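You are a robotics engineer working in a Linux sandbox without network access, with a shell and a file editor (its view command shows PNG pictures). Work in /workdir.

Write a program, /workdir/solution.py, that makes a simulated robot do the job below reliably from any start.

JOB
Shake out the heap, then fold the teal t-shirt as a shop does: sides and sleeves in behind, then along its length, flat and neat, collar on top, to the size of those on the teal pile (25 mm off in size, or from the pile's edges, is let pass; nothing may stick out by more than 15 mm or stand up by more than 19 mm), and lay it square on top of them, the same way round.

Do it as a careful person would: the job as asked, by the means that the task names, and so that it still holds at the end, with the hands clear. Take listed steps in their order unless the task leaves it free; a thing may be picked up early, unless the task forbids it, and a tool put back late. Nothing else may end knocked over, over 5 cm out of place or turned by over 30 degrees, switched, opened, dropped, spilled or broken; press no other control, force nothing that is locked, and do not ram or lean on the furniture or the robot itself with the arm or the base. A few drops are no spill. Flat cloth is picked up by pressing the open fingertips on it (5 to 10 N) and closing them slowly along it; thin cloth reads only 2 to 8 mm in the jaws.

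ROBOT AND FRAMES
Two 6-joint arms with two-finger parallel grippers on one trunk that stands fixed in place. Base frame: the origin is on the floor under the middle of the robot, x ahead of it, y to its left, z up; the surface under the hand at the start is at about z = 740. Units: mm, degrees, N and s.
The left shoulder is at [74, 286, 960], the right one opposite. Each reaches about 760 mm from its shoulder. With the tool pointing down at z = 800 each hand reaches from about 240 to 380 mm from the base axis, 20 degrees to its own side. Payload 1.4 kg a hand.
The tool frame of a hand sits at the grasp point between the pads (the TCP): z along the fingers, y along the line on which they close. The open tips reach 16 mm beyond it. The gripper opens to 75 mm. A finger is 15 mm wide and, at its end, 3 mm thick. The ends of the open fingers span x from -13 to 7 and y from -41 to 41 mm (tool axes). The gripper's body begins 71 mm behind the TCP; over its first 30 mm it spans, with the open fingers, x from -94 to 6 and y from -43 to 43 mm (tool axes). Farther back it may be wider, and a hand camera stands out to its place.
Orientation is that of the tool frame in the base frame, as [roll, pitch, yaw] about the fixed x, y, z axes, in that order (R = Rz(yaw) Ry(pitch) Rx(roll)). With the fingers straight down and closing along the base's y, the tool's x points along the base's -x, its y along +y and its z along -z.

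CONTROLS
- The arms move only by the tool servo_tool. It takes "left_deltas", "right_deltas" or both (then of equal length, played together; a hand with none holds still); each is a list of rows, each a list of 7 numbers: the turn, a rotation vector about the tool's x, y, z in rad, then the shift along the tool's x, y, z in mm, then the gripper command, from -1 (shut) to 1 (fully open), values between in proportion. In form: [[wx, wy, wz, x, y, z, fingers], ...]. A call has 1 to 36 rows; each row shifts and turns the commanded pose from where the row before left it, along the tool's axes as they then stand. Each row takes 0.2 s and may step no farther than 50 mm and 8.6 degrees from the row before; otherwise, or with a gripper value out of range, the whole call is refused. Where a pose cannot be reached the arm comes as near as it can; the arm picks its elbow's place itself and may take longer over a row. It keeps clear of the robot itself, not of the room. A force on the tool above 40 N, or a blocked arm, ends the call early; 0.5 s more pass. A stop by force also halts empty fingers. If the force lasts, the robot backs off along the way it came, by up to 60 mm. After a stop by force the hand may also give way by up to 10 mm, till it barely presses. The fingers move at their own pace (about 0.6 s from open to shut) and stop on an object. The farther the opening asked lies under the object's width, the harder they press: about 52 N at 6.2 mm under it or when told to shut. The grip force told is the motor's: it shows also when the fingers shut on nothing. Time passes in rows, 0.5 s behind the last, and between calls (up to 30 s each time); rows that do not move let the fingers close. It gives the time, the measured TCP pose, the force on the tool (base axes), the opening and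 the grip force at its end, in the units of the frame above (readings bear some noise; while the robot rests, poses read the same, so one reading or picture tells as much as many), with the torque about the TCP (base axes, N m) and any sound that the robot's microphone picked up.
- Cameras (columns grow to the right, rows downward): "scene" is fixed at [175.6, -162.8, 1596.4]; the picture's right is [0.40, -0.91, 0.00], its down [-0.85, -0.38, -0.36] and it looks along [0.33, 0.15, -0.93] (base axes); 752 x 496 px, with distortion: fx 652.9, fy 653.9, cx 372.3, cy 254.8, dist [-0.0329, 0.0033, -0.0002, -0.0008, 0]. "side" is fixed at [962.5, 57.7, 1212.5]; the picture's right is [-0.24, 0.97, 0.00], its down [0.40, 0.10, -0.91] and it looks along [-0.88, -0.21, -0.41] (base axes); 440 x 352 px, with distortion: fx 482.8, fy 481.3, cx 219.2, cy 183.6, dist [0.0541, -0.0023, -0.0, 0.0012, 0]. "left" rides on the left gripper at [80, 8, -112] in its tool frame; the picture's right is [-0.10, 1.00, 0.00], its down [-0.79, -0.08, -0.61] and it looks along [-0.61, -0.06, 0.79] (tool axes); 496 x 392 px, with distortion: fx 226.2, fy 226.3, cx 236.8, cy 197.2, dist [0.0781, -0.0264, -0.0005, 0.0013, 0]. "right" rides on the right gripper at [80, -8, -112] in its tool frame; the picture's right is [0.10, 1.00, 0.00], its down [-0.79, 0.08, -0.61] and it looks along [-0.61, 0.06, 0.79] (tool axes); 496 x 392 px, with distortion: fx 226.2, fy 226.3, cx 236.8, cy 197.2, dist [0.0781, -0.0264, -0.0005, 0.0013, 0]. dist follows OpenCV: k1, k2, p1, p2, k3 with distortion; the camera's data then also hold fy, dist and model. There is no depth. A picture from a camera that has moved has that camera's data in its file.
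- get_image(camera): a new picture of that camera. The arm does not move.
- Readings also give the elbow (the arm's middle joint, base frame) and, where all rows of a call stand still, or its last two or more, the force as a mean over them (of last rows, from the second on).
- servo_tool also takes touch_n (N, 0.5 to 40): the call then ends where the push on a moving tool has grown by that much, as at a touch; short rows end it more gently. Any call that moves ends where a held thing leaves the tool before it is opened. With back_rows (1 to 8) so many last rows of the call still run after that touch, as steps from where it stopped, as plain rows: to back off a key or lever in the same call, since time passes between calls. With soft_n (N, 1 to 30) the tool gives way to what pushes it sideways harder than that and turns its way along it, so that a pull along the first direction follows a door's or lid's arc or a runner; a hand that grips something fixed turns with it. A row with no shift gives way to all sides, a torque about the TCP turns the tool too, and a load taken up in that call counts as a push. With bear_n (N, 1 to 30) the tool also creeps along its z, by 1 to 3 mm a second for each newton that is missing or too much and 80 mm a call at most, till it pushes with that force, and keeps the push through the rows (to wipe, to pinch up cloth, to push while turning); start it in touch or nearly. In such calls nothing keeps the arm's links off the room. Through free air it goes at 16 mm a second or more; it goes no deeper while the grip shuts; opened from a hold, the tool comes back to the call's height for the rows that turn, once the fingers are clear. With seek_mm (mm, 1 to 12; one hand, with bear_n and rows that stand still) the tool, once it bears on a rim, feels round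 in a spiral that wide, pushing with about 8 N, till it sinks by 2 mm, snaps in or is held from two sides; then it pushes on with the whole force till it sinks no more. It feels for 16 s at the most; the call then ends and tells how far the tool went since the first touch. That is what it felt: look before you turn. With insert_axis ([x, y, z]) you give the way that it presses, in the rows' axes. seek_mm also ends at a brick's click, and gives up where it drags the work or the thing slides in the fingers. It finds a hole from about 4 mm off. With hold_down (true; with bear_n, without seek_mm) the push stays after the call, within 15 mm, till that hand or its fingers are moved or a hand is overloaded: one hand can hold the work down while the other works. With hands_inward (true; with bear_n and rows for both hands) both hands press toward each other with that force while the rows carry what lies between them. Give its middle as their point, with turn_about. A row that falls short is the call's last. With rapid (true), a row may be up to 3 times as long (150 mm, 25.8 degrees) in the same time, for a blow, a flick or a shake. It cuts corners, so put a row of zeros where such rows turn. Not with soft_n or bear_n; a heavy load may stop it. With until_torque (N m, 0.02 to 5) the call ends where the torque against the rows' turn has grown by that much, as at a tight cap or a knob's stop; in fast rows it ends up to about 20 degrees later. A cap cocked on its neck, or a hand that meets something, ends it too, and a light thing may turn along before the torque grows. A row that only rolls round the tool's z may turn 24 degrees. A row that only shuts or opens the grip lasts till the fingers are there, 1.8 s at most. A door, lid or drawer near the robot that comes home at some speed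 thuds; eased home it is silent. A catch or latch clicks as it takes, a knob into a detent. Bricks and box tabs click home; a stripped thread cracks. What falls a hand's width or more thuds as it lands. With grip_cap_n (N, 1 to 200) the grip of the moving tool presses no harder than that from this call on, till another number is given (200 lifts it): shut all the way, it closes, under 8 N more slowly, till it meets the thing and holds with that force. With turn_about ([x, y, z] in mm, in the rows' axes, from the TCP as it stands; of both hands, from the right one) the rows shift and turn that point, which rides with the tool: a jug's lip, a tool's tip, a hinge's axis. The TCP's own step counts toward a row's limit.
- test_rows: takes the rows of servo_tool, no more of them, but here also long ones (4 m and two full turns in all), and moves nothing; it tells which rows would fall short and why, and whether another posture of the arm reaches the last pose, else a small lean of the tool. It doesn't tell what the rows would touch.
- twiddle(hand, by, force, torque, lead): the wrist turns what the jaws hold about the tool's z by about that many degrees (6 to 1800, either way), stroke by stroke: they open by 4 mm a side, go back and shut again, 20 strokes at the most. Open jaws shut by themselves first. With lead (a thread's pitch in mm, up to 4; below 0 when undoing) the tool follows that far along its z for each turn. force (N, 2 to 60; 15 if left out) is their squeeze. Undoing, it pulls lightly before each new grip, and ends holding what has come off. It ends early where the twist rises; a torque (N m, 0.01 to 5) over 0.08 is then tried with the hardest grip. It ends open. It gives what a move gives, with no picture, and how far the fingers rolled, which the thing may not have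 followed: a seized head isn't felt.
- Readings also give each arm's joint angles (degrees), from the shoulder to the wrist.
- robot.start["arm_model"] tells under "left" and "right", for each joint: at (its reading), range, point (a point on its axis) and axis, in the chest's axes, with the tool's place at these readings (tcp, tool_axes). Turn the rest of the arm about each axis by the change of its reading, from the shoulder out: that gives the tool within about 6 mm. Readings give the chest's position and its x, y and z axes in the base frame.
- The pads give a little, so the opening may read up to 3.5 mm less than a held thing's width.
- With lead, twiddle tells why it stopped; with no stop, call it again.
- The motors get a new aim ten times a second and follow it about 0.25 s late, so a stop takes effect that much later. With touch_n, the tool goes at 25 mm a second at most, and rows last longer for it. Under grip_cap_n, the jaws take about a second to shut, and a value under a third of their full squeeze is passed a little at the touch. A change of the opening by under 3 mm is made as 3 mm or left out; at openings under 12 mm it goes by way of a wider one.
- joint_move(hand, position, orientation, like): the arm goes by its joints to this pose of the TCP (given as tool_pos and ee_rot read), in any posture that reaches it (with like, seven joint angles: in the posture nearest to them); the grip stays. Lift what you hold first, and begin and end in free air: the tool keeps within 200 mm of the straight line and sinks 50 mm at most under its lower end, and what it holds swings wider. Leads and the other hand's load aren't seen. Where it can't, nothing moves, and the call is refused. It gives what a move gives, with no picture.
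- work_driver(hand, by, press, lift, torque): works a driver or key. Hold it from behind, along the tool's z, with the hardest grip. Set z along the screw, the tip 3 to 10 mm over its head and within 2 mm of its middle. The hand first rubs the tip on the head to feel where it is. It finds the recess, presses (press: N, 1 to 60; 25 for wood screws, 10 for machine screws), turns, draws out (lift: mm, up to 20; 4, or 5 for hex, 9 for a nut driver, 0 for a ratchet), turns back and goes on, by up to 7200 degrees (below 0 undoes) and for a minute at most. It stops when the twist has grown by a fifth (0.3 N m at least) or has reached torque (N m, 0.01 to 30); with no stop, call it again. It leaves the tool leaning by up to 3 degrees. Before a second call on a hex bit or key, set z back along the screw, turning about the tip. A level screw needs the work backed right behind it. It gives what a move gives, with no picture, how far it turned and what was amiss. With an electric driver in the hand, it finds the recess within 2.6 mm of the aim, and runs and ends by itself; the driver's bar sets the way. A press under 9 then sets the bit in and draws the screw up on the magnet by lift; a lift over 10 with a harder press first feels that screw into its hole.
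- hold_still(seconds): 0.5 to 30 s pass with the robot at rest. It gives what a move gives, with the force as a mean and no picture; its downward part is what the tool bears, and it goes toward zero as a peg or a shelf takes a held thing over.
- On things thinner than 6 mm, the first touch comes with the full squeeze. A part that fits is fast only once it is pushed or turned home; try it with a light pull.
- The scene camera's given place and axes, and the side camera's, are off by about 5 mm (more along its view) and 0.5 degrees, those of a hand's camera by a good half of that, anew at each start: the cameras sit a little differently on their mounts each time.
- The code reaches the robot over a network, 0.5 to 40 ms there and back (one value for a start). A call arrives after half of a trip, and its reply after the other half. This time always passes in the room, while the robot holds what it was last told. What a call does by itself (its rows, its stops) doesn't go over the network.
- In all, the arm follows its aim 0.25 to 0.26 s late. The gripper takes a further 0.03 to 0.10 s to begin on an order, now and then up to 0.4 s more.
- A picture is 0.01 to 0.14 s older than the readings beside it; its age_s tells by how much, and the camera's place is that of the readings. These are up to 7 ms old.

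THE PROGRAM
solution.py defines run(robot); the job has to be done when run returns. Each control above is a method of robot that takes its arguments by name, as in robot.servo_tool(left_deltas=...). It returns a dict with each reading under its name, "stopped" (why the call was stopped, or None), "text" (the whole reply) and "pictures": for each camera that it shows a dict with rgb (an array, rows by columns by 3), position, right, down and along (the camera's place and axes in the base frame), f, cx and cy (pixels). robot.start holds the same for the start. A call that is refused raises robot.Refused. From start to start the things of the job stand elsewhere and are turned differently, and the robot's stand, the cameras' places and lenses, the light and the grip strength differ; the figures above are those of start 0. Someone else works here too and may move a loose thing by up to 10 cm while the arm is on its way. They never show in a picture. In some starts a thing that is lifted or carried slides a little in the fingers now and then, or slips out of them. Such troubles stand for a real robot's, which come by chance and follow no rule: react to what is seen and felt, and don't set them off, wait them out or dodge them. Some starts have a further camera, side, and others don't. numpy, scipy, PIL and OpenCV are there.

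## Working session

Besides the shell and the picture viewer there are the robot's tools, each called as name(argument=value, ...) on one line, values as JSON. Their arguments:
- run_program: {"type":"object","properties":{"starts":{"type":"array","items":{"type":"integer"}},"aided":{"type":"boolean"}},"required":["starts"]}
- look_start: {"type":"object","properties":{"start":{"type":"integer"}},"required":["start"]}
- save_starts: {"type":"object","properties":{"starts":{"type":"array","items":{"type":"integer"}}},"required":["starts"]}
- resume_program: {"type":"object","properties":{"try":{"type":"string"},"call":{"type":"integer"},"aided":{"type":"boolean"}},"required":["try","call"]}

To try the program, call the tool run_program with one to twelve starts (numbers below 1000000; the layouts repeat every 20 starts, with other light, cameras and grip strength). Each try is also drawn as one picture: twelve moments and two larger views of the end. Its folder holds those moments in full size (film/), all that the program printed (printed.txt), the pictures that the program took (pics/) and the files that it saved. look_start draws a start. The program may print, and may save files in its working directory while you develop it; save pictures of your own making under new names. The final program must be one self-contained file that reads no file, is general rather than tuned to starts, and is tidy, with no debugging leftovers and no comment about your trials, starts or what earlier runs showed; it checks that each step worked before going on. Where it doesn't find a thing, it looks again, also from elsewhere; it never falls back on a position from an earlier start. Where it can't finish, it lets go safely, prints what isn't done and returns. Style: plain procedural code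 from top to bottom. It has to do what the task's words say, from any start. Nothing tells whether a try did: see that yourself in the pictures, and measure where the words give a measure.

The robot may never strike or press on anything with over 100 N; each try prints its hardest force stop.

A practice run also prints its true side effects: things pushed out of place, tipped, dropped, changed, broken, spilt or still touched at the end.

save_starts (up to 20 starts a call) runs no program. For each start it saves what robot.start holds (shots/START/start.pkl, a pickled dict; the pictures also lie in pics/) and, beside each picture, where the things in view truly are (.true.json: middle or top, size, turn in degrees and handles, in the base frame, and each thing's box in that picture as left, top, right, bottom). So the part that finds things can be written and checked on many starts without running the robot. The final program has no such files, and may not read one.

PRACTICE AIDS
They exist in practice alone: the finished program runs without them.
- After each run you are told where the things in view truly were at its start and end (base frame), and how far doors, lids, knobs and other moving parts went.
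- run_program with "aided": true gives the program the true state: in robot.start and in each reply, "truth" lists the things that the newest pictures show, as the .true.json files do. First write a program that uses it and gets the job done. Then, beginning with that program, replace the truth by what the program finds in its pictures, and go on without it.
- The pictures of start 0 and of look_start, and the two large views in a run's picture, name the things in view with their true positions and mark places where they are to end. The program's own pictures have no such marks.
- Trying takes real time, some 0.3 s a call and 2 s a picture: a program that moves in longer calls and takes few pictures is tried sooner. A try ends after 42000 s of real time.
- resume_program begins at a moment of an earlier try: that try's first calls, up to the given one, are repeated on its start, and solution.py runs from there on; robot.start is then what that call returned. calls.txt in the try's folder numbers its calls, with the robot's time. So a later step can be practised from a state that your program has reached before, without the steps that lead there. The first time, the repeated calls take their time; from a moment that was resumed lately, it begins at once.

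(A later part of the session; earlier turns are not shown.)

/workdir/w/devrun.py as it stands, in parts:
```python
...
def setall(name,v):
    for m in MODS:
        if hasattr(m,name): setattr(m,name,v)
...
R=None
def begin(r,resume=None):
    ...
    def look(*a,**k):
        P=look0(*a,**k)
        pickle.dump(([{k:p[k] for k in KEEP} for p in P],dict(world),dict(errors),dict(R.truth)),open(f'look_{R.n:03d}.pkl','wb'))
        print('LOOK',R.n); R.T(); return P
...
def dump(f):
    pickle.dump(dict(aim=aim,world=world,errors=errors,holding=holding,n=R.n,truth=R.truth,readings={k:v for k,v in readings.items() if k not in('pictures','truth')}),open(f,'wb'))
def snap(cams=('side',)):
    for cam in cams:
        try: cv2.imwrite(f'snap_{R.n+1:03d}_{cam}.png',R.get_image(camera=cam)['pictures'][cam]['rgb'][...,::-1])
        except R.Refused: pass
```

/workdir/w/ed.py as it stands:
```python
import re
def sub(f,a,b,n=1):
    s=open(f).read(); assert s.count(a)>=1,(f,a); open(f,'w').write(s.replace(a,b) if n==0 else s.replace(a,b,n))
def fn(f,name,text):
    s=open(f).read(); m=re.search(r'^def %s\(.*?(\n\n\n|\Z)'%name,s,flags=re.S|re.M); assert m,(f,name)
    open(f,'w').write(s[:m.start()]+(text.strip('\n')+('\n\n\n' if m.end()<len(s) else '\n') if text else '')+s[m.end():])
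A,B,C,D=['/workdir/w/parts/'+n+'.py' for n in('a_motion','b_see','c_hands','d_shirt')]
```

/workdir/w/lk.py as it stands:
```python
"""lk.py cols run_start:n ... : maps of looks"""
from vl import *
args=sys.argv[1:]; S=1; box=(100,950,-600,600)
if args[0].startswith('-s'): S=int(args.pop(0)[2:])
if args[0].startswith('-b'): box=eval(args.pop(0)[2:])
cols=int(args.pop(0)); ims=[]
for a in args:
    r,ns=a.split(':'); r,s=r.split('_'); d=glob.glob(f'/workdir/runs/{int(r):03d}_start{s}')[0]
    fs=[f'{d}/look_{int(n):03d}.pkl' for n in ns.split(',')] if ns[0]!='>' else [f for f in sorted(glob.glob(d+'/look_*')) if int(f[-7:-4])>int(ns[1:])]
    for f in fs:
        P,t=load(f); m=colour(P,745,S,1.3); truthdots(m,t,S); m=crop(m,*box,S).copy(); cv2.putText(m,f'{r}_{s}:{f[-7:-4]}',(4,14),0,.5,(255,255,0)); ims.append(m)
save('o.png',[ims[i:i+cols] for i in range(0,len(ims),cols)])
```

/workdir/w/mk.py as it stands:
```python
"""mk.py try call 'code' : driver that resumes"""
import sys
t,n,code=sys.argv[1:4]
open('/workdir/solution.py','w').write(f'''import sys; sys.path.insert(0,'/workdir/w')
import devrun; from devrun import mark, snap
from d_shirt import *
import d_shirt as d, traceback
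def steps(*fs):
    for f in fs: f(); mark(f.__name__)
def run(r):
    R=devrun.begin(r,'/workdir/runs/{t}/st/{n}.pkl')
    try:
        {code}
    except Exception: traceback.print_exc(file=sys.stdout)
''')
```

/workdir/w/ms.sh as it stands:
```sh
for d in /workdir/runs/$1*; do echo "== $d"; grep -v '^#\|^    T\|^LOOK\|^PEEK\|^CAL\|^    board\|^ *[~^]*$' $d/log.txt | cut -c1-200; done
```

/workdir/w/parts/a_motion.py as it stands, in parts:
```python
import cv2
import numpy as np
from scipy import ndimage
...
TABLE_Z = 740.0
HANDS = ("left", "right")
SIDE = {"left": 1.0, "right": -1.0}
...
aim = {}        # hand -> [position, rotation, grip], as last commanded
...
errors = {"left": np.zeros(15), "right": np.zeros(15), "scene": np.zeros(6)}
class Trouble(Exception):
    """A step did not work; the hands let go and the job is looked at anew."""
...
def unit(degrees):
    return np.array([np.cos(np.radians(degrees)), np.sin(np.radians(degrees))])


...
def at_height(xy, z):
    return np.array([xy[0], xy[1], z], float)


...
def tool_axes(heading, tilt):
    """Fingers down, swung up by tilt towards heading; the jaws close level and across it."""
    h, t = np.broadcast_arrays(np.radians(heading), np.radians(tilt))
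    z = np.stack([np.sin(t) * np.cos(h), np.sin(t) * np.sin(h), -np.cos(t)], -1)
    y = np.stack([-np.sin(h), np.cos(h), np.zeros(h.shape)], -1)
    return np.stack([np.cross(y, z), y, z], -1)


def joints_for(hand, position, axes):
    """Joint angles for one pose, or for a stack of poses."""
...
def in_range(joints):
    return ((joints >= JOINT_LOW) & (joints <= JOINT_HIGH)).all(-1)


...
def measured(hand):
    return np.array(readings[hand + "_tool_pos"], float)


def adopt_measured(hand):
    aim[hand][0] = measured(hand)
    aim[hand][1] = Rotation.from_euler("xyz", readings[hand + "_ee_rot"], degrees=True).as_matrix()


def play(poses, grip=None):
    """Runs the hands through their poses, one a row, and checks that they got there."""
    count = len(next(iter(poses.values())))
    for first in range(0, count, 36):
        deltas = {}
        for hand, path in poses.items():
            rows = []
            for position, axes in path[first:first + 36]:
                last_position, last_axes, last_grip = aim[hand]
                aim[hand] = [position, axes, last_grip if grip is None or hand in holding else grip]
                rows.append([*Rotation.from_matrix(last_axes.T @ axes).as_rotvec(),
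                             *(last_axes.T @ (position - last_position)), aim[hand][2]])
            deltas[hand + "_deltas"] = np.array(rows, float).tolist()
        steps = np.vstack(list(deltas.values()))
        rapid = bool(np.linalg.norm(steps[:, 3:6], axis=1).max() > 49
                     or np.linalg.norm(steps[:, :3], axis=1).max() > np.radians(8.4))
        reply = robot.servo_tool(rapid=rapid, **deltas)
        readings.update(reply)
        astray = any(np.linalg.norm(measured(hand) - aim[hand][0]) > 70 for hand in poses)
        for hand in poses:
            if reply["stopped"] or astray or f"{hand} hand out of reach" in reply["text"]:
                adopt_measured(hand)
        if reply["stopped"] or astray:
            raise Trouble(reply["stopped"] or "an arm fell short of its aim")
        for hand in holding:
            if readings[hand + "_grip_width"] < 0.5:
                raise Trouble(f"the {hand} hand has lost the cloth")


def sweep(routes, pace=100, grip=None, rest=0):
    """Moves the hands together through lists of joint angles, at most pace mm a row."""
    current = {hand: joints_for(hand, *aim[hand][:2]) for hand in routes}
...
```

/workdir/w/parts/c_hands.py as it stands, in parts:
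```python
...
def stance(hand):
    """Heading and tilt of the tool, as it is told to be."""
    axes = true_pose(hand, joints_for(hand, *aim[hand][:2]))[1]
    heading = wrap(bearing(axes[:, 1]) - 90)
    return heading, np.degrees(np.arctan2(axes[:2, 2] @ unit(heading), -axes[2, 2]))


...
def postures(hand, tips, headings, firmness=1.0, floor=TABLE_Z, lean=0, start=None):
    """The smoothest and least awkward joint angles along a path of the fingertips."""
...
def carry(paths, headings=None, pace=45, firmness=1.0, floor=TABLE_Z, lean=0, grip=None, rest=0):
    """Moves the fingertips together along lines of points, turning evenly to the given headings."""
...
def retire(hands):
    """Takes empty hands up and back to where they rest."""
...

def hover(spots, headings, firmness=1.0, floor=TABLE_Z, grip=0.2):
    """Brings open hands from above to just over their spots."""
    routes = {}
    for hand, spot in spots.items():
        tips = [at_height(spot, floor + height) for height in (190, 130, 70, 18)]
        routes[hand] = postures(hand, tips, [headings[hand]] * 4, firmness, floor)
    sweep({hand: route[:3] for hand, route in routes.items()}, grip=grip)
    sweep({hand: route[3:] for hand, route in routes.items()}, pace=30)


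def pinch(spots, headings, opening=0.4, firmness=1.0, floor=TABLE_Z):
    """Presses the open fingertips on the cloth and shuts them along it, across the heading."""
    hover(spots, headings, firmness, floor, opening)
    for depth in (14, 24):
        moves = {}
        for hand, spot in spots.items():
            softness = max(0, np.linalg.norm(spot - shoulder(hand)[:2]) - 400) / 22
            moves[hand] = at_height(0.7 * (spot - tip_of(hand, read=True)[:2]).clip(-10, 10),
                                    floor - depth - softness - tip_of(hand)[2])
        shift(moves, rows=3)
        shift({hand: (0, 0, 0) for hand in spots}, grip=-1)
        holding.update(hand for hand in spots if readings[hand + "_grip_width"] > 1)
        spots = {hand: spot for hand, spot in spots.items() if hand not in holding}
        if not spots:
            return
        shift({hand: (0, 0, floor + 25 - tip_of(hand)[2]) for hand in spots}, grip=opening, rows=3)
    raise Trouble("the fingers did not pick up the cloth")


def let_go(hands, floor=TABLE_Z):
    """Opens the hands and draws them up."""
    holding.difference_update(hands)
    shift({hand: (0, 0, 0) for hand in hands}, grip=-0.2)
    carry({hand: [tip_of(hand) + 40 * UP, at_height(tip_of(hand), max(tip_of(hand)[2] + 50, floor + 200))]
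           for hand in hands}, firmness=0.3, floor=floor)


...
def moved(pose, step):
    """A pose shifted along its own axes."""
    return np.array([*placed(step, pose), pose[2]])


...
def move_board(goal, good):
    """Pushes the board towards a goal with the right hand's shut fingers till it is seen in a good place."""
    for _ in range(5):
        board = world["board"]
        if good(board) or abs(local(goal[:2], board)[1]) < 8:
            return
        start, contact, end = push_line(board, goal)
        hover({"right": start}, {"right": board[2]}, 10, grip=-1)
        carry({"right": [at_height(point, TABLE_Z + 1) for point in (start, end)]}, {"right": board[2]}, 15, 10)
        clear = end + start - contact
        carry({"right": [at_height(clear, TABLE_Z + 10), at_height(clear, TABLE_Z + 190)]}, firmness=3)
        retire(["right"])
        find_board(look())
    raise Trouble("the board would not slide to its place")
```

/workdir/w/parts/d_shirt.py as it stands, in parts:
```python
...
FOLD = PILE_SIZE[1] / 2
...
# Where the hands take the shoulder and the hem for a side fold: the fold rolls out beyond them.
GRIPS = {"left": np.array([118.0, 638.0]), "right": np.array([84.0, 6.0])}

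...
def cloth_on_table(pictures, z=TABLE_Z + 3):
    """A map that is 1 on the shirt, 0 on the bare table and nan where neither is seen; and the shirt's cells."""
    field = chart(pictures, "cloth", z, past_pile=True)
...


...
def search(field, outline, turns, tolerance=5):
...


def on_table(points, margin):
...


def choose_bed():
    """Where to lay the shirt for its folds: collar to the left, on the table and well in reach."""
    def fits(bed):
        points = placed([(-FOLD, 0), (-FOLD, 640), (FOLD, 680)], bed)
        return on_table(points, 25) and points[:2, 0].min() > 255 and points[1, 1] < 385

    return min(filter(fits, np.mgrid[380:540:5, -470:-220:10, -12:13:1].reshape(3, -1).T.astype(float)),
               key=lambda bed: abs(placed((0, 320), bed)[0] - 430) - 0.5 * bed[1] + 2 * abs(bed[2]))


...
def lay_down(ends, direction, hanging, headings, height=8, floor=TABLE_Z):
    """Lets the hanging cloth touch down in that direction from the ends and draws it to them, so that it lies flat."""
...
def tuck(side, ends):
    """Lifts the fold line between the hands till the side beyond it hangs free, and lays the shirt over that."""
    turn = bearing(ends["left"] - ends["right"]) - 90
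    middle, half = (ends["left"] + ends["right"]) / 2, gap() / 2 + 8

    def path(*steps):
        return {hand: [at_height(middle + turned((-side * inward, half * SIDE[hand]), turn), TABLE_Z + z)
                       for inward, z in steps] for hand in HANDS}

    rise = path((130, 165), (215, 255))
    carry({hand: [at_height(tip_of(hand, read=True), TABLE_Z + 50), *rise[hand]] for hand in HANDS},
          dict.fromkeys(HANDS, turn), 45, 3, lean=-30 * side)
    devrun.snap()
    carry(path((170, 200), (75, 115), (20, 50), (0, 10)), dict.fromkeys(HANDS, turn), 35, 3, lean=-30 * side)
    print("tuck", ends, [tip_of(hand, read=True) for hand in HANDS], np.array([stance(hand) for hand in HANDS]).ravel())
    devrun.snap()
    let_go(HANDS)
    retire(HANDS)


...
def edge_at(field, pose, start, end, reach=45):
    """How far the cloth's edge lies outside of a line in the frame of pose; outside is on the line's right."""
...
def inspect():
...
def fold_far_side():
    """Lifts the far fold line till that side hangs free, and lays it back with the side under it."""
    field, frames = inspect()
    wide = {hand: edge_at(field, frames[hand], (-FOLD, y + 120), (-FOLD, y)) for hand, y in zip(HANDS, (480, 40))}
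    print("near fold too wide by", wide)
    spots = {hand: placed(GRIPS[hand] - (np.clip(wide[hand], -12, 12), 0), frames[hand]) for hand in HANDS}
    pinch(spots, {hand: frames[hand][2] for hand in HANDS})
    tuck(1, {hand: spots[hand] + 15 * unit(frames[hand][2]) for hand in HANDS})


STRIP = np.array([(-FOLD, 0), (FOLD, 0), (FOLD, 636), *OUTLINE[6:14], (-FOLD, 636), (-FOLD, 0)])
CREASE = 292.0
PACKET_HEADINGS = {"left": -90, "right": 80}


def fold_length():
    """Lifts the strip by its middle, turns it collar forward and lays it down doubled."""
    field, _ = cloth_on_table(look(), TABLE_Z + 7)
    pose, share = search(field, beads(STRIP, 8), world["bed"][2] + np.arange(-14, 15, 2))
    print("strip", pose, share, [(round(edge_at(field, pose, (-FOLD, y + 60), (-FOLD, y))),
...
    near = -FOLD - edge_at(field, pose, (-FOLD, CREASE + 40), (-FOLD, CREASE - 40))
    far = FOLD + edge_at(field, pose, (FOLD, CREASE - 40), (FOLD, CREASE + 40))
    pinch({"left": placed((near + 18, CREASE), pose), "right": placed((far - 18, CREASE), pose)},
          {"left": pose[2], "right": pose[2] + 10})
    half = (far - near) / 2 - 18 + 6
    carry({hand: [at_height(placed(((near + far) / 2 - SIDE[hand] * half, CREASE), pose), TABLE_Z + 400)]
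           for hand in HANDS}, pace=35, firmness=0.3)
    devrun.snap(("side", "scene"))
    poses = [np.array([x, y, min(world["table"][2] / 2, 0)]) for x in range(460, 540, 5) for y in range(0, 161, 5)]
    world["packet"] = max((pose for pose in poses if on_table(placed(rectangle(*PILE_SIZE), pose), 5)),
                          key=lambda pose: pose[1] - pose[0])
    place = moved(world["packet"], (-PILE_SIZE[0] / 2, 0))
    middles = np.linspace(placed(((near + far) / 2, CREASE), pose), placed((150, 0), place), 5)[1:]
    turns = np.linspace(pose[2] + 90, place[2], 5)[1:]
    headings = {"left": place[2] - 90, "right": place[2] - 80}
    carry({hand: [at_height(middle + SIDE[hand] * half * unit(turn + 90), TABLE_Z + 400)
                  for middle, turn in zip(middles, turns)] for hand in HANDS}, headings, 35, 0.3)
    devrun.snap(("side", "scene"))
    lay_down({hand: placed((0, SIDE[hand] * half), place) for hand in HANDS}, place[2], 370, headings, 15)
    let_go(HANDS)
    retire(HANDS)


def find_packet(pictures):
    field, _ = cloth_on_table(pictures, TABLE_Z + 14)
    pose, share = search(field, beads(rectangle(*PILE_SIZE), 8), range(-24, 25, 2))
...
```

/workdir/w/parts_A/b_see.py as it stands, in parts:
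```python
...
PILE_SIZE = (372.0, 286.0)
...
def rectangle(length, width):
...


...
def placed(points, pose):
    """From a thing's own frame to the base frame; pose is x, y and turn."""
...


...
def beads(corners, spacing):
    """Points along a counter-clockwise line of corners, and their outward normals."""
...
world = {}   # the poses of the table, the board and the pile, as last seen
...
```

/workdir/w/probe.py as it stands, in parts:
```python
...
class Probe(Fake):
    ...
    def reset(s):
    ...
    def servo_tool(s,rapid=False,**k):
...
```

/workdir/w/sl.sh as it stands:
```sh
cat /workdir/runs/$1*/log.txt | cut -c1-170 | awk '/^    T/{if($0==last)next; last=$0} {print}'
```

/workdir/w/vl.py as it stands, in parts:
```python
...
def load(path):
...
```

```bash
cd /workdir && sh w/ms.sh 026; cat runs/026*/printed.txt | tail
```

```text
== /workdir/runs/026_start25
-130 235 0 10 [ 0.  9. 10. 18.] [-15.  57.  10.  48.] [(1, 8, '7', '7', {'meet the other arm'}, 52.0), (3, 9, '4', '9', {'meet the other arm'}, 13.0)]
-130 235 15 15 [10. 12. 15. 18.] [-15.  57.  15.  48.] [(1, 8, '7', '7', {'meet the other arm'}, 52.0), (3, 9, '4', '9', {'meet the other arm'}, 14.0)]
-130 235 25 25 [20. 15. 25. 18.] [-5. 66. 25. 48.] [(3, 9, '4', '9', {'meet the other arm'}, 30.0)]
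-130 235 10 30 [10. 12. 30. 18.] [-15.  57.  30.  48.] [(1, 8, '7', '7', {'meet the other arm'}, 52.0), (3, 9, '4', '10', {'meet the other arm'}, 34.0)]
-130 235 35 35 [ 40. -24.  35.  18.] [ 0. 72. 35. 48.] [(3, 10, '5', '10', {'meet the other arm'}, 25.0)]
-130 235 -20 -20 [-20.  15. -20.  21.] [-20.  54. -20.  57.] [(1, 8, '7', '7', {'meet the other arm'}, 38.0), (3, 9, '4', '4', {'meet the other arm'}, 13.0)]
-130 235 -30 0 [-30.  18.   0.  18.] [-30.  51.   0.  51.] [(1, 8, '7', '7', {'meet the other arm'}, 34.0), (3, 9, '7', '7', {'meet the other arm'}, 25.0)]
-130 235 -90 0 [-90.  18.   0.  18.] [-90.  51.   0.  51.] [(1, 8, '7', '7', {'meet the other arm'}, 34.0)]
-130 235 -90 90 [-90.  18.  85.  33.] [-90.  51.  75.  69.] [(1, 8, '7', '7', {'meet the other arm'}, 15.0)]
30 235 0 10 [ 0.  0. 10. 36.] [-5. 45. 10. 63.] [(1, 8, '7', '7', {'meet the other arm'}, 62.0), (2, 2, '1', '1', {'meet the other arm'}, 83.0), (3, 9, '1', '1', {'meet the other arm'}, 81.0)]
30 235 15 15 [15.  0. 15. 36.] [ 0. 48. 15. 63.] [(1, 7, '6', '6', {'meet the other arm'}, 49.0), (3, 9, '1', '1', {'meet the other arm'}, 62.0)]
30 235 25 25 [25.  0. 25. 33.] [ 0. 48. 25. 60.] [(1, 7, '6', '6', {'meet the other arm'}, 20.0), (2, 2, '1', '1', {'meet the other arm'}, 25.0), (3, 9, '1', '1', {'meet the other arm'}, 33.0)]
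30 235 10 30 [10.  0. 30. 33.] [ 0. 48. 30. 60.] [(1, 7, '6', '6', {'meet the other arm'}, 29.0), (2, 2, '1', '1', {'meet the other arm'}, 37.0), (3, 9, '1', '1', {'meet the other arm'}, 36.0)]
30 235 35 35 [35.  0. 35. 33.] [ 5. 54. 35. 60.] []
30 235 -20 -20 [-20.   0. -20.  48.] [-20.  39. -10.  72.] [(1, 8, '6', '6', {'meet the other arm'}, 30.0), (2, 2, '1', '1', {'meet the other arm'}, 122.0), (3, 9, '1', '1', {'meet the other arm'}, 12
30 235 -30 0 [-30.   0.   0.  36.] [-30.  36.   0.  66.] [(1, 8, '7', '7', {'meet the other arm'}, 75.0), (2, 2, '1', '1', {'meet the other arm'}, 86.0)]
30 235 -90 0 [-90.   0.   0.  36.] [-85.  42.   0.  66.] [(1, 8, '7', '7', {'meet the other arm'}, 78.0), (2, 2, '1', '1', {'meet the other arm'}, 77.0), (3, 9, '1', '1', {'meet the other arm'}, 84.0)
30 235 -90 90 [-90.   0.  90.  48.] [-85.  42.  85.  78.] []
left hand would fall short: row 1 (row 1: joint 4 at its end (1 is at the shoulder); short by 231.0 mm and 0.0 degrees; no clear posture reaches the last pose from here)
```

```bash
cd /workdir/w && cat > e1.py <<'E'
from ed import *
fn(D,'fold_length','''
def fold_length():
    """Lifts the strip by its middle, turns it collar forward and lays it down doubled."""
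    field, _ = cloth_on_table(look(), TABLE_Z + 7)
    pose, share = search(field, beads(STRIP, 8), world["bed"][2] + np.arange(-14, 15, 2), 12)
    print("strip", pose, share, [(round(edge_at(field, pose, (-FOLD, y + 60), (-FOLD, y))),
                                  round(edge_at(field, pose, (FOLD, y), (FOLD, y + 60)))) for y in range(10, 600, 110)],
          edge_at(field, pose, (-100, 0), (100, 0)), edge_at(field, pose, (25, 652), (-25, 652)))
    near = -FOLD - edge_at(field, pose, (-FOLD, CREASE + 40), (-FOLD, CREASE - 40))
    far = FOLD + edge_at(field, pose, (FOLD, CREASE - 40), (FOLD, CREASE + 40))
    crease, half = moved(pose, ((near + far) / 2, CREASE)) + (0, 0, 90), (far - near) / 2 - 14
    pinch({hand: placed((0, SIDE[hand] * half), crease) for hand in HANDS}, dict.fromkeys(HANDS, pose[2] + SKEW), firmness=5)
    poses = [np.array([x, y, min(world["table"][2] / 2, 0)]) for x in range(470, 550, 5) for y in range(0, 161, 5)]
    world["packet"] = max((pose for pose in poses if on_table(placed(rectangle(*PILE_SIZE), pose), 5)),
                          key=lambda pose: pose[1] - pose[0])
    place = moved(world["packet"], (-PILE_SIZE[0] / 2, 0))

    def path(poses, z):
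        return {hand: [at_height(placed((0, SIDE[hand] * (half + 4)), pose), TABLE_Z + z) for pose in poses] for hand in HANDS}

    raised = moved(crease, (100, 0)) - (0, 0, 15)
    carry(path([crease], 70), pace=35, firmness=3)
    carry(path([raised], 400), {"left": pose[2] - 40, "right": pose[2] + 25}, 35)
    devrun.snap(("side", "scene"))
    headings = dict.fromkeys(HANDS, place[2] - 90 + SKEW)
    carry(path(np.linspace(raised, moved(place, (200, 0)), 5)[1:], 410), {"left": place[2] - 40, "right": place[2]}, 35)
    devrun.snap(("side", "scene"))
    lay_down({hand: placed((0, SIDE[hand] * (half + 4)), place) for hand in HANDS}, place[2], 390, headings, 15)
    devrun.snap(("side", "scene"))
    let_go(HANDS)
    retire(HANDS)
''')
sub(D,'CREASE = 292.0','CREASE = 292.0\nSKEW = 35   # by this the hands stand turned against the crease, so that they pass each other')
E
python3 e1.py; cd ..; sed -i 's/if f: s.bad.append.*/if f: s.bad.append((s.k,n,re.findall(r"short: (rows? [^(]*)",t)[:1],{x[1] for x in f},max(float(x[2]) for x in f)))/' w/probe.py; cat > solution.py <<'E'
import sys; sys.path.insert(0,'/workdir/w')
import devrun,probe,pickle,traceback
from d_shirt import *
import d_shirt as d
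def run(r):
    devrun.begin(r); F=probe.Probe(r); devrun.setall('robot',F); devrun.snap=lambda *a:print('    ',F.k,np.array([stance(h) for h in HANDS]).ravel())
    d.look=lambda:0; d.cloth_on_table=lambda *a:(0,0); d.edge_at=lambda *a:-12; d.find_board=lambda p:0; d.print=lambda *a:0
    def mb(g,good): world['board']=g
    d.move_board=mb
    for s in (20,25,32,33):
        W,E=pickle.load(open(f'/workdir/w/cal_{s}.pkl','rb')); world.update(W); errors.update(E); world['home']=world['board']; world['bed']=choose_bed()
        for f,k in ((fold_length,'bed'),(bring_board,0),(stack,'packet')):
            F.reset(); d.search=lambda *a:(world[k],1)
            try: f()
            except Trouble as e: print(e)
            print(s,f.__name__,F.bad)
E
cp solution.py w/drv_probe.py
```

```text
(no output)
```

run_program(starts=[25], aided=true)

```text
start 25: the program ran to its end; ended at 8 s after 89 calls; force stops 0; side effects: none; picture: runs/027_start25/film.png
truly, at the start (base frame, mm): teal t-shirt middle [487.0, -131.0, 784.0], its own corners (two of the hem, then the upper outer ends) [[493.0, -37.0, 744.0], [504.0, -144.0, 742.0], [375.0, -33.0, 752.0], [557.0, -72.0, 741.0]], the middle of its top edge [440.0, -235.0, 745.0], 12% lying open
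truly, at the end (base frame, mm): teal t-shirt middle [487.0, -131.0, 784.0], its own corners (two of the hem, then the upper outer ends) [[493.0, -37.0, 744.0], [504.0, -144.0, 742.0], [375.0, -33.0, 752.0], [557.0, -72.0, 741.0]], the middle of its top edge [440.0, -235.0, 745.0], 12% lying open; folded teal t-shirt middle [339.0, -544.0, 777.0], turned -100.0 degrees; smoked cupboard door middle [-28.0, 478.0, 1228.0], turned to 0.0 degrees (shut 0.0, open 110.0)
truly, parts that move: smoked cupboard door turns from 0 (shut) to 110 (open) degrees: 0 at the start, 0 to 0 on the way, 0 at the end
```

```bash
cd /workdir && cat runs/027*/log.txt | cut -c1-400; cat runs/027*/printed.txt | tail
```

```text
#1 1r 1.6s 5R  |l 334,262,1105 e-0,0,-6 F0,0,-1 w0.0 |r 338,-300,1114 e1,-0,2 F0,0,-1 w0.0
     6 [-42.  36.  18.  57.]
     7 [-42.3  51.   -2.3  63. ]
     9 [-62.3  27.  -52.3  18. ]
20 fold_length [(1, 8, ['row 7 '], {'meet the other arm'}, 48.0)]
20 bring_board []
     5 [-37.3  69.   62.7  78. ]
20 stack []
     6 [-40.  33.  25.  54.]
     7 [-34.5  42.    0.5  63. ]
     9 [-54.5   9.  -49.5  18. ]
25 fold_length [(6, 11, ['row 5, 6 '], {'meet the other arm'}, 12.0)]
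25 bring_board []
     5 [-34.5  60.   65.5  78. ]
25 stack []
     6 [-33.  33.  27.  72.]
     7 [-40.  45.   5.  63.]
     9 [-55.  15. -50.  24.]
32 fold_length []
32 bring_board []
     5 [-50.  69.  65.  81.]
32 stack []
     6 [-35.  33.  25.  69.]
     7 [-40.  48.   5.  63.]
     9 [-55.  21. -50.  18.]
33 fold_length [(2, 2, ['row 1 '], {'meet the other arm'}, 18.0), (3, 3, ['row 1, 2 '], {'meet the other arm'}, 25.0), (4, 1, ['row 1 '], {'meet the other arm'}, 14.0), (5, 3, ['row 1 '], {'meet the other arm'}, 14.0)]
33 bring_board []
     5 [-50.  72.  65.  78.]
33 stack []
```

```bash
cd /workdir && cat > solution.py <<'E'
import sys; sys.path.insert(0,'/workdir/w')
import devrun,re
from d_shirt import *
def run(r):
    devrun.begin(r)
    def mingap(y,hl,tl,hr,tr):
        rows={}
        for h,hd,t in (('left',hl,tl),('right',hr,tr)):
            A=tool_axes(hd,t); p0,A0,_=aim[h]; R=[]
            pts=[(310,y+150,800),(310,y,770)] if h=='left' else [(560,y-200,800),(600,y-60,770)]
            for g in range(300,140,-10): pts.append((310,y,770) if h=='left' else (310+g,y,770))
            for p in pts:
                p=np.array(p)-14*A[:,2]; R.append([*map(float,Rotation.from_matrix(A0.T@A).as_rotvec()),*map(float,A0.T@(p-p0)),.4]); p0,A0=p,A
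            rows[h+'_deltas']=R
        t=r.test_rows(**rows)['text']
        if 'short' not in t: return '  ok '
        n=[int(v) for m in re.findall(r'short: rows? ([\d, ]+)',t) for v in re.findall(r'\d+',m)]
        k=max(n)
        while k-1 in n: k-=1
        return f"{330-10*k:4d}"+('*' if set(re.findall(r'row \d+: ([^;]*);',t))-{'the arm would meet the other arm'} else ' ')
    for y,tr in ((-130,20),(30,38)):
        print('y',y,'right headings 15 25 35 45 55')
        for hl,tl in ((35,0),(25,10),(10,0),(10,12),(0,12),(-15,15),(-30,18),(-45,25)):
            print(f'{hl:4d}{tl:3d}',*[mingap(y,hl,tl,hr,tr) for hr in (15,25,35,45,55)])
E
```

```text
(no output)
```

run_program(starts=[25], aided=true)

```text
start 25: the program ran to its end; ended at 4 s after 81 calls; force stops 0; side effects: none; picture: runs/028_start25/film.png
truly, at the start (base frame, mm): teal t-shirt middle [487.0, -131.0, 784.0], its own corners (two of the hem, then the upper outer ends) [[493.0, -37.0, 744.0], [504.0, -144.0, 742.0], [375.0, -33.0, 752.0], [557.0, -72.0, 741.0]], the middle of its top edge [440.0, -235.0, 745.0], 12% lying open
truly, at the end (base frame, mm): teal t-shirt middle [487.0, -131.0, 784.0], its own corners (two of the hem, then the upper outer ends) [[493.0, -37.0, 744.0], [504.0, -144.0, 742.0], [375.0, -33.0, 752.0], [557.0, -72.0, 741.0]], the middle of its top edge [440.0, -235.0, 745.0], 12% lying open; folded teal t-shirt middle [339.0, -544.0, 777.0], turned -100.0 degrees; smoked cupboard door middle [-28.0, 478.0, 1228.0], turned to 0.0 degrees (shut 0.0, open 110.0)
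truly, parts that move: smoked cupboard door turns from 0 (shut) to 110 (open) degrees: 0 at the start, 0 to 0 on the way, 0 at the end
```

```bash
cd /workdir && cat runs/028*/log.txt | cut -c1-400; cat runs/028*/printed.txt | tail
```

```text
#1 1r 1.6s 5R  |l 334,262,1105 e-0,0,-6 F0,0,-1 w0.0 |r 338,-300,1114 e1,-0,2 F0,0,-1 w0.0
y -130 right headings 15 25 35 45 55
  35  0  160   160   160   160   150 
  25 10  150   300   300   300   300 
  10  0  180   180   170   170   160 
  10 12  300   300   300   300   300 
   0 12  300   300   300   300   300 
 -15 15  300   300   300   300   300 
 -30 18  300   300   300   300   300 
 -45 25  300   300   300   300   300 
y 30 right headings 15 25 35 45 55
  35  0  260   250   230   220   200 
  25 10  240   240   220   210   190 
  10  0  280   270   260   240   220 
  10 12  240   230   220   210   190 
   0 12  240   230   220   210   190 
 -15 15  230   220   210   200   180 
 -30 18  220   210   200   180   160 
 -45 25  190   180   170   150    ok 
```

```bash
cd /workdir && python3 - <<'E'
s=open('solution.py').read()
s=s.replace("        if 'short' not in t: return","        print(t[:500])\n        if 'short' not in t: return")
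s=s[:s.index("    for y,tr in")]+"    mingap(-130,0,12,35,20); mingap(-130,10,0,35,20); mingap(-130,-45,25,35,20); mingap(-80,0,12,35,25); mingap(-130,0,12,0,20); mingap(-130,0,6,25,20)\n"
open('solution.py','w').write(s)
E
```

```text
(no output)
```

run_program(starts=[25], aided=true)

```text
start 25: the program ran to its end; ended at 2 s after 7 calls; force stops 0; side effects: none; picture: runs/029_start25/film.png
truly, at the start (base frame, mm): teal t-shirt middle [487.0, -131.0, 784.0], its own corners (two of the hem, then the upper outer ends) [[493.0, -37.0, 744.0], [504.0, -144.0, 742.0], [375.0, -33.0, 752.0], [557.0, -72.0, 741.0]], the middle of its top edge [440.0, -235.0, 745.0], 12% lying open
truly, at the end (base frame, mm): teal t-shirt middle [487.0, -131.0, 784.0], its own corners (two of the hem, then the upper outer ends) [[493.0, -37.0, 744.0], [504.0, -144.0, 742.0], [375.0, -33.0, 752.0], [557.0, -72.0, 741.0]], the middle of its top edge [440.0, -235.0, 745.0], 12% lying open; folded teal t-shirt middle [339.0, -544.0, 777.0], turned -100.0 degrees; smoked cupboard door middle [-28.0, 478.0, 1228.0], turned to 0.0 degrees (shut 0.0, open 110.0)
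truly, parts that move: smoked cupboard door turns from 0 (shut) to 110 (open) degrees: 0 at the start, 0 to 0 on the way, 0 at the end
```

```bash
cd /workdir && cat runs/029*/log.txt | cut -c1-330; cat runs/029*/printed.txt | tail
```

```text
#1 1r 1.6s 5R  |l 334,262,1105 e-0,0,-6 F0,0,-1 w0.0 |r 338,-300,1114 e1,-0,2 F0,0,-1 w0.0
right hand would fall short: row 3, 4, 5 (row 3: the arm would meet the other arm; short by 25.0 mm and 0.0 degrees; another posture of the arm reaches the last pose)
right hand would fall short: row 3, 4, 5, 16, 17, 18 (row 3: the arm would meet the other arm; short by 34.0 mm and 0.0 degrees; another posture of the arm reaches the last pose)
right hand would fall short: row 3, 4 (row 3: the arm would meet the other arm; short by 17.0 mm and 0.0 degrees; another posture of the arm reaches the last pose)
right hand would fall short: row 17, 18 (row 17: the arm would meet the other arm; short by 9.0 mm and 0.0 degrees; another posture of the arm reaches the last pose)
right hand would fall short: row 3, 4, 5, 6 (row 3: the arm would meet the other arm; short by 29.0 mm and 0.0 degrees; another posture of the arm reaches the last pose)
right hand would fall short: row 3, 4, 5, 6, 17, 18 (row 3: the arm would meet the other arm; short by 37.0 mm and 0.0 degrees; another posture of the arm reaches the last pose)
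```

```bash
cd /workdir && grep -A1 '^#14[23]' runs/025_start25/log.txt | cut -c1-200; tail -2 runs/025_start25/calls.txt | cut -c1-900; grep -h -B1 -A2 'out of reach' runs/0[01]*/log.txt runs/00*/printed.txt 2>/dev/null| grep -v '^    T' | cut -c1-220 | head -24
```

```text
#142 2r 210.2s 8R  |l 334,260,1113 e0,-1,2 F1,0,-3 w0.0 |r 338,-302,1112 e1,-2,0 F1,-0,2 w0.0
LOOK 142
--
#143 2r 212.2s 8R  |l 313,-111,967 e15,26,139 F-2,0,-0 w52.8 |r 521,-151,961 e-14,-24,142 F0,-1,-0 w52.4
   !! left hand out of reach, approached as far as the arm can: row 6 (row 6: the arm would meet the other arm; short by 34.0 mm and 0.0 degrees)
142 210.2 s servo_tool
143 212.2 s servo_tool
#66 6r 101.2s 1  |l 496,355,1301 e-2,-10,-2 F2,-2,2 w3.6 |r 481,-389,1306 e-3,17,-4 F-1,2,-2 w3.2
   !! right hand out of reach, approached as far as the arm can: row 1 (row 1: the arm can't take that pose from this posture; short by 8.0 mm and 0.0 degrees)
Traceback (most recent call last):
  File "solution.py", line 11, in run
--
#106 42r 158.1s 17R  |l 308,232,787 e6,-7,26 F0,-0,1 w1.8 |r 228,-352,780 e2,7,18 F2,1,0 w1.9
   !! left hand out of reach, approached as far as the arm can: row 16 (row 16: the arm would meet the robot's body; short by 9.0 mm and 0.0 degrees)
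Traceback (most recent call last):
  File "solution.py", line 11, in run
--
#78 8r 104.5s 8R  |l 514,268,1290 e71,-18,-6 F-2,-2,-2 w3.7 |r 474,-484,1288 e33,14,-1 F-1,2,-1 w2.8
   !! left hand out of reach, approached as far as the arm can: row 1 (row 1: the arm can't take that pose from this posture; short by 21.0 mm and 0.0 degrees)
   !! right hand out of reach, approached as far as the arm can: row 1 (row 1: the arm can't take that pose from this posture; short by 54.0 mm and 0.0 degrees)
Traceback (most recent call last):
  File "solution.py", line 10, in run
--
#78 14r 107.7s 8R  |l 488,257,1293 e46,-18,-5 F-0,-4,-2 w3.6 |r 484,-477,1309 e63,14,-6 F-1,2,-3 w2.2
   !! left hand out of reach, approached as far as the arm can: row 1 (row 1: the arm can't take that pose from this posture; short by 43.0 mm and 0.0 degrees)
   !! right hand out of reach, approached as far as the arm can: row 1 (row 1: the arm can't take that pose from this posture; short by 22.0 mm and 0.0 degrees)
Traceback (most recent call last):
  File "solution.py", line 10, in run
--
#99 16r 135.2s 12R  |l 405,253,1433 e23,-28,-14 F-0,-1,-2 w2.3 |r 410,-149,995 e5,3,-11 F-3,-0,-2 w3.0
   !! left hand out of reach, approached as far as the arm can: row 5 (row 5: the arm is stretched; short by 5.0 mm and 0.0 degrees)
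```

```bash
cd /workdir/w && cat > e1.py <<'E'
from ed import *
sub(A,'import cv2\n','import re\n\nimport cv2\n')
fn(A,'play','''
def play(poses, grip=None):
    """Runs the hands through their poses, one a row, and checks that they got there."""
    done = 0
    while done < len(next(iter(poses.values()))):
        deltas = {}
        for hand, path in poses.items():
            rows = []
            for position, axes in path[done:done + 36]:
                last_position, last_axes, last_grip = aim[hand]
                aim[hand] = [position, axes, last_grip if grip is None or hand in holding else grip]
                rows.append([*Rotation.from_matrix(last_axes.T @ axes).as_rotvec(),
                             *(last_axes.T @ (position - last_position)), aim[hand][2]])
            deltas[hand + "_deltas"] = np.array(rows, float).tolist()
        steps = np.vstack(list(deltas.values()))
        rapid = bool(np.linalg.norm(steps[:, 3:6], axis=1).max() > 49
                     or np.linalg.norm(steps[:, :3], axis=1).max() > np.radians(8.4))
        reply = robot.servo_tool(rapid=rapid, **deltas)
        readings.update(reply)
        short = re.search(r"out of reach\\D*(\\d+)", reply["text"])   # such a row is the call's last
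        done += int(short[1]) if short else len(rows)
        missed = max(np.linalg.norm(measured(hand) - path[done - 1][0]) for hand, path in poses.items())
        if reply["stopped"] or short or missed > 70:
            for hand in poses:
                adopt_measured(hand)
            if reply["stopped"] or missed > 40:
                raise Trouble(reply["stopped"] or "an arm fell short of its aim")
        for hand in holding:
            if readings[hand + "_grip_width"] < 0.5:
                raise Trouble(f"the {hand} hand has lost the cloth")
''')
sub(C,'def hover(spots, headings, firmness=1.0, floor=TABLE_Z, grip=0.2):','def hover(spots, headings, grip, firmness, lean=0):')
sub(C,'''        tips = [at_height(spot, floor + height) for height in (190, 130, 70, 18)]
        routes[hand] = postures(hand, tips, [headings[hand]] * 4, firmness, floor)''','''        tips = [at_height(spot, TABLE_Z + height) for height in (190, 130, 70, 18)]
        routes[hand] = postures(hand, tips, [headings[hand]] * 4, firmness, lean=lean)''')
sub(C,'opening=0.4, firmness=1.0, floor=TABLE_Z):','opening=0.4, firmness=1.0, lean=0):')
sub(C,'hover(spots, headings, firmness, floor, opening)','hover(spots, headings, opening, firmness, lean)')
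sub(C,'floor - depth - softness','TABLE_Z - depth - softness'); sub(C,'floor + 25 - tip_of','TABLE_Z + 25 - tip_of')
sub(C,'{"right": board[2]}, 10, grip=-1)','{"right": board[2]}, -1, 10)')
sub(D,'dict.fromkeys(HANDS, pose[2] + SKEW), firmness=5)','\n          {hand: pose[2] + SKEWS[hand] for hand in HANDS}, lean=32)')
sub(D,'in HANDS}, \n','in HANDS},\n')
sub(D,'SKEW = 35 ','SKEWS = {"left": -35, "right": 20} ')
sub(D,'carry(path([crease], 70), pace=35, firmness=3)','carry(path([crease], 70), pace=35, lean=40)')
sub(D,'{"left": pose[2] - 40, "right": pose[2] + 25}, 35)','{"left": pose[2] - 55, "right": pose[2] + 15}, 35, lean=50)')
sub(D,'headings = dict.fromkeys(HANDS, place[2] - 90 + SKEW)','headings = {"left": place[2] - 95, "right": place[2] - 60}')
sub(D,'{"left": place[2] - 40, "right": place[2]}','{"left": place[2] - 60, "right": place[2]}')
E
python3 e1.py; sed -i 's/(20,25,32,33)/(20,24,25,22,32,33,38)/; s/devrun.snap=lambda .*/devrun.snap=lambda *a:print(F.k,np.array([stance(h) for h in HANDS]).ravel().round(),end=" ")/' drv_probe.py; cp drv_probe.py ../solution.py
```

```text
(no output)
```

run_program(starts=[25], aided=true)

```text
start 25: the program ran to its end; ended at 13 s after 155 calls; force stops 0; side effects: none; picture: runs/030_start25/film.png
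truly, at the start (base frame, mm): teal t-shirt middle [487.0, -131.0, 784.0], its own corners (two of the hem, then the upper outer ends) [[493.0, -37.0, 744.0], [504.0, -144.0, 742.0], [375.0, -33.0, 752.0], [557.0, -72.0, 741.0]], the middle of its top edge [440.0, -235.0, 745.0], 12% lying open
truly, at the end (base frame, mm): teal t-shirt middle [487.0, -131.0, 784.0], its own corners (two of the hem, then the upper outer ends) [[493.0, -37.0, 744.0], [504.0, -144.0, 742.0], [375.0, -33.0, 752.0], [557.0, -72.0, 741.0]], the middle of its top edge [440.0, -235.0, 745.0], 12% lying open; folded teal t-shirt middle [339.0, -544.0, 777.0], turned -100.0 degrees; smoked cupboard door middle [-28.0, 478.0, 1228.0], turned to 0.0 degrees (shut 0.0, open 110.0); shirt board middle [346.0, -549.0, 744.0], turned -101.0 degrees
truly, parts that move: smoked cupboard door turns from 0 (shut) to 110 (open) degrees: 0 at the start, 0 to 0 on the way, 0 at the end
```

```bash
cd /workdir && cat runs/030*/log.txt | grep -v bring | cut -c1-400; cat runs/030*/printed.txt | tail
```

```text
#1 1r 1.6s 5R  |l 334,262,1106 e0,0,-5 F-1,0,-2 w0.0 |r 338,-300,1113 e1,0,2 F2,0,2 w0.0
6 [-62.  48.   8.  57.] 7 [-42.  51.  -7.  66.] 9 [-87.   6. -52.  18.] 20 fold_length []
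5 [-37.  69.  63.  78.] 20 stack []
6 [-57.  48.  13.  54.] 7 [-36.  45.  -1.  60.] 9 [-86.  -3. -51.  15.] 24 fold_length []
5 [-36.  63.  69.  78.] 24 stack []
6 [-55.  48.  15.  57.] 7 [-34.  42.   1.  63.] 9 [-84.  -6. -54.  15.] 25 fold_length [(1, 8, ['row 7 '], {'meet the other arm'}, 10.0), (5, 3, ['row 2, 3, 4 '], {"meet the robot's body"}, 4.0)]
5 [-34.  60.  66.  78.] 25 stack []
6 [-55.  48.  15.  54.] 7 [-32.  45.  -2.  63.] 9 [-82.  -6. -47.  15.] 22 fold_length []
5 [-32.  63.  63.  75.] 22 stack []
6 [-58.  48.  22.  72.] 7 [-55.  57.   5.  63.] 9 [-90.  27. -50.  21.] 32 fold_length []
5 [-50.  69.  65.  81.] 32 stack []
6 [-55.  48.  20.  69.] 7 [-55.  60.   0.  63.] 9 [-90.  27. -50.  18.] 33 fold_length []
5 [-50.  72.  65.  78.] 33 stack []
6 [-55.  48.  15.  69.] 7 [-55.  63.   0.  63.] 9 [-90.  27. -50.  21.] 38 fold_length [(9, 16, ['row 17 '], {"meet the robot's body"}, 16.0), (10, 1, ['row 1, 2 '], {"meet the robot's body"}, 26.0), (11, 5, ['row 1 '], {"meet the robot's body"}, 26.0)]
5 [-55.  78.  70.  78.] 38 stack []
```

```bash
cd /workdir/w && cat > e1.py <<'E'
from ed import *
sub(D,'range(470, 550, 5)','range(490, 560, 5)'); sub(D,'bed)[0] - 430)','bed)[0] - 440)'); sub(C,'(190, 130, 70, 18)','(170, 120, 70, 18)')
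sub(D,'np.array([84.0, 6.0])','np.array([104.0, 6.0])')
sub(D,'rise = path((130, 165), (215, 255))','rise = path((150, 165), (240, 255))'); sub(D,'path((170, 200), (75, 115), (20, 50), (0, 10))','path((185, 200), (90, 115), (28, 50), (0, 10))')
sub(D,'''    field, frames = inspect()
    wide = {hand: edge_at(field, frames[hand], (-FOLD, y + 120), (-FOLD, y)) for hand, y in zip(HANDS, (480, 40))}
    print("near fold too wide by", wide)
    spots = {hand: placed(GRIPS[hand] - (np.clip(wide[hand], -12, 12), 0), frames[hand]) for hand in HANDS}
''','''    field, frames = inspect()
    print("near fold too wide by", [edge_at(field, frames[hand], (-FOLD, y + 120), (-FOLD, y), 100) for hand, y in zip(HANDS, (480, 40))])
    spots = {hand: placed(GRIPS[hand], frames[hand]) for hand in HANDS}
''')
sub(D,'spots[hand] + 15 * unit(frames[hand][2]) for hand in HANDS}','spots[hand] + 5 * unit(frames[hand][2]) for hand in HANDS}')
E
python3 e1.py; python3 mk.py 025_start25 135 "steps(fold_length,bring_board,stack); d.look()"
```

```text
(no output)
```

resume_program(try="025_start25", call=135, aided=true)

```text
start 25: the program ran to its end; ended at 222 s after 13 calls; force stops 0; side effects: shirt board was pushed out of place; shop shirt is still touched; picture: runs/031_start25/film.png
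truly, at the start (base frame, mm): teal t-shirt middle [487.0, -131.0, 784.0], its own corners (two of the hem, then the upper outer ends) [[493.0, -37.0, 744.0], [504.0, -144.0, 742.0], [375.0, -33.0, 752.0], [557.0, -72.0, 741.0]], the middle of its top edge [440.0, -235.0, 745.0], 12% lying open
truly, at the end (base frame, mm): teal t-shirt middle [428.0, -60.0, 752.0], its own corners (two of the hem, then the upper outer ends) [[392.0, -393.0, 742.0], [460.0, -381.0, 742.0], [404.0, 117.0, 744.0], [471.0, 123.0, 742.0]], the middle of its top edge [437.0, 219.0, 742.0], 48% lying open
truly, parts that move: smoked cupboard door turns from 0 (shut) to 110 (open) degrees: 0 at the start, 0 to 0 on the way, 0 at the end
```

```bash
cd /workdir; sh w/sl.sh 031 | grep -v '^#.*w0.0$' | cut -c1-160; python3 w/lk.py -s2 -b200,800,-450,400 2 '31_25:>143'; ls runs/031*
```

```text
LOOK 142
    T [[403, -404, 742], [448, -402, 742], [403, 145, 745], [470, 150, 741]] neck [440, 246, 742] open 0.51 top 769.0
strip [ 402.5 -408.9   -2.4] 0.729957805907173 [(-42, -1), (-34, 0), (-22, -1), (-18, 1), (-10, -1), (2, -5)] 4.0 3.0
#143 3r 212.6s 8R  |l 289,-133,845 e0,-2,10 F-0,2,1 w52.8 |r 539,-130,818 e1,-1,2 F2,-0,2 w52.4
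#144 3r 213.5s 2  |l 290,-134,793 e1,-4,9 F-0,1,0 w52.8 |r 539,-129,771 e2,-0,7 F-1,-1,2 w52.4
#145 13r 214.6s 3  |l 298,-146,781 e11,-18,33 F-2,1,7 w52.8 |r 552,-124,754 e16,4,27 F-2,-1,6 w52.4
#146 73r 220.2s 1  |l 304,-145,781 e16,-17,33 F1,2,7 w4.6 |r 554,-122,753 e18,6,26 F-2,-1,6 w3.0
#147 14r 221.1s 3  |l 295,-134,783 e9,-2,-52 F2,-0,-1 w4.4 |r 534,-129,776 e-7,-0,-39 F1,-0,-1 w3.0
   !! left hand out of reach, approached as far as the arm can: row 2 (row 2: the arm would meet the robot's body; short by 23.0 mm and 0.0 degrees)
    T [[391, -395, 742], [459, -384, 742], [401, 120, 745], [468, 128, 741]] neck [431, 223, 742] open 0.48 top 782.0
#148 10r 221.9s 1R  |l 295,-134,783 e9,-2,-52 F1,-0,-0 w4.4 |r 540,-129,817 e-1,-0,2 F2,1,-2 w3.0
   !! left hand out of reach, approached as far as the arm can: row 1 (row 1: the arm would meet the robot's body; short by 51.0 mm and 5.0 degrees)
Traceback (most recent call last):
  File "solution.py", line 10, in run
    steps(fold_length,bring_board,stack); d.look()
    ~~~~~^^^^^^^^^^^^^^^^^^^^^^^^^^^^^^^
  File "solution.py", line 6, in steps
    for f in fs: f(); mark(f.__name__)
                 ~^^
  File "/workdir/w/parts/d_shirt.py", line 314, in fold_length
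    carry(path([crease], 70), pace=35, lean=40)
    ~~~~~^^^^^^^^^^^^^^^^^^^^^^^^^^^^^^^^^^^^^^
  File "/workdir/w/parts/c_hands.py", line 78, in carry
    sweep(routes, 140, grip, rest)
    ~~~~~^^^^^^^^^^^^^^^^^^^^^^^^^
  File "/workdir/w/parts/a_motion.py", line 170, in sweep
    play({hand: path + path[-1:] * rest for hand, path in poses.items()}, grip)
    ~~~~^^^^^^^^^^^^^^^^^^^^^^^^^^^^^^^^^^^^^^^^^^^^^^^^^^^^^^^^^^^^^^^^^^^^^^^
  File "/workdir/w/parts/a_motion.py", line 149, in play
    raise Trouble(reply["stopped"] or "an arm fell short of its aim")
a_motion.Trouble: an arm fell short of its aim
calls.txt
film
film.png
log.txt
look_142.pkl
pics
printed.txt
solution.py
stTraceback (most recent call last):
  File "/workdir/w/lk.py", line 12, in <module>
    save('o.png',[ims[i:i+cols] for i in range(0,len(ims),cols)])
    ~~~~^^^^^^^^^^^^^^^^^^^^^^^^^^^^^^^^^^^^^^^^^^^^^^^^^^^^^^^^^
  File "/workdir/w/vl.py", line 28, in save
    W=max(r.shape[1] for r in R); A=np.vstack([np.pad(r,((0,4),(0,W-r.shape[1]),(0,0))) for r in R])
ValueError: max() iterable argument is empty
```

```bash
cd /workdir && cp solution.py w/drv_last.py; cat > solution.py <<'E'
import sys; sys.path.insert(0,'/workdir/w')
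import devrun,re,pickle
from d_shirt import *
def run(r):
    devrun.begin(r); rng=np.random.default_rng(0); out=[]
    sweep({'right':[(-60,-10,85,75,0,0)]})
    h='left'
    while len(out)<320:
        hd,t,y,z=rng.uniform(-110,70),rng.uniform(-25,65),rng.uniform(-180,450),rng.choice([rng.uniform(745,800),rng.uniform(745,980)])
        A=tool_axes(hd,t); xs=[x for x in range(470,140,-10) if in_range(joints_for(h,np.array([x,y,z]),A))]
        if len(xs)<8 or xs[0]-xs[-1]!=10*(len(xs)-1) or xs[-1]>330: continue
        p0,A0,_=aim[h]; R=[]
        for x in xs:
            p=np.array([x,y,z]); R.append([*map(float,Rotation.from_matrix(A0.T@A).as_rotvec()),*map(float,A0.T@(p-p0)),.4]); p0,A0=p,A
        tx=r.test_rows(left_deltas=R)['text']; m=re.search(r'\(row (\d+): ([^;]*); short by ([\d.]+)',tx)
        out.append((hd,t,y,z,xs[int(m[1])-1] if m else xs[-1],float(m[3]) if m else 0,m[2] if m else '',int(m[1]) if m else 0))
    pickle.dump(out,open('/workdir/w/body.pkl','wb'))
E
```

```text
(no output)
```

run_program(starts=[25], aided=true)

```text
start 25: the program ran to its end; ended at 13 s after 322 calls; force stops 0; side effects: none; picture: runs/032_start25/film.png
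truly, at the start (base frame, mm): teal t-shirt middle [487.0, -131.0, 784.0], its own corners (two of the hem, then the upper outer ends) [[493.0, -37.0, 744.0], [504.0, -144.0, 742.0], [375.0, -33.0, 752.0], [557.0, -72.0, 741.0]], the middle of its top edge [440.0, -235.0, 745.0], 12% lying open
truly, at the end (base frame, mm): teal t-shirt middle [487.0, -131.0, 784.0], its own corners (two of the hem, then the upper outer ends) [[493.0, -37.0, 744.0], [504.0, -144.0, 742.0], [375.0, -33.0, 752.0], [557.0, -72.0, 741.0]], the middle of its top edge [440.0, -235.0, 745.0], 12% lying open; folded teal t-shirt middle [339.0, -544.0, 777.0], turned -100.0 degrees; shirt board middle [346.0, -549.0, 744.0], turned -101.0 degrees; smoked cupboard door middle [-28.0, 478.0, 1228.0], turned to 0.0 degrees (shut 0.0, open 110.0)
truly, parts that move: smoked cupboard door turns from 0 (shut) to 110 (open) degrees: 0 at the start, 0 to 0 on the way, 0 at the end
```

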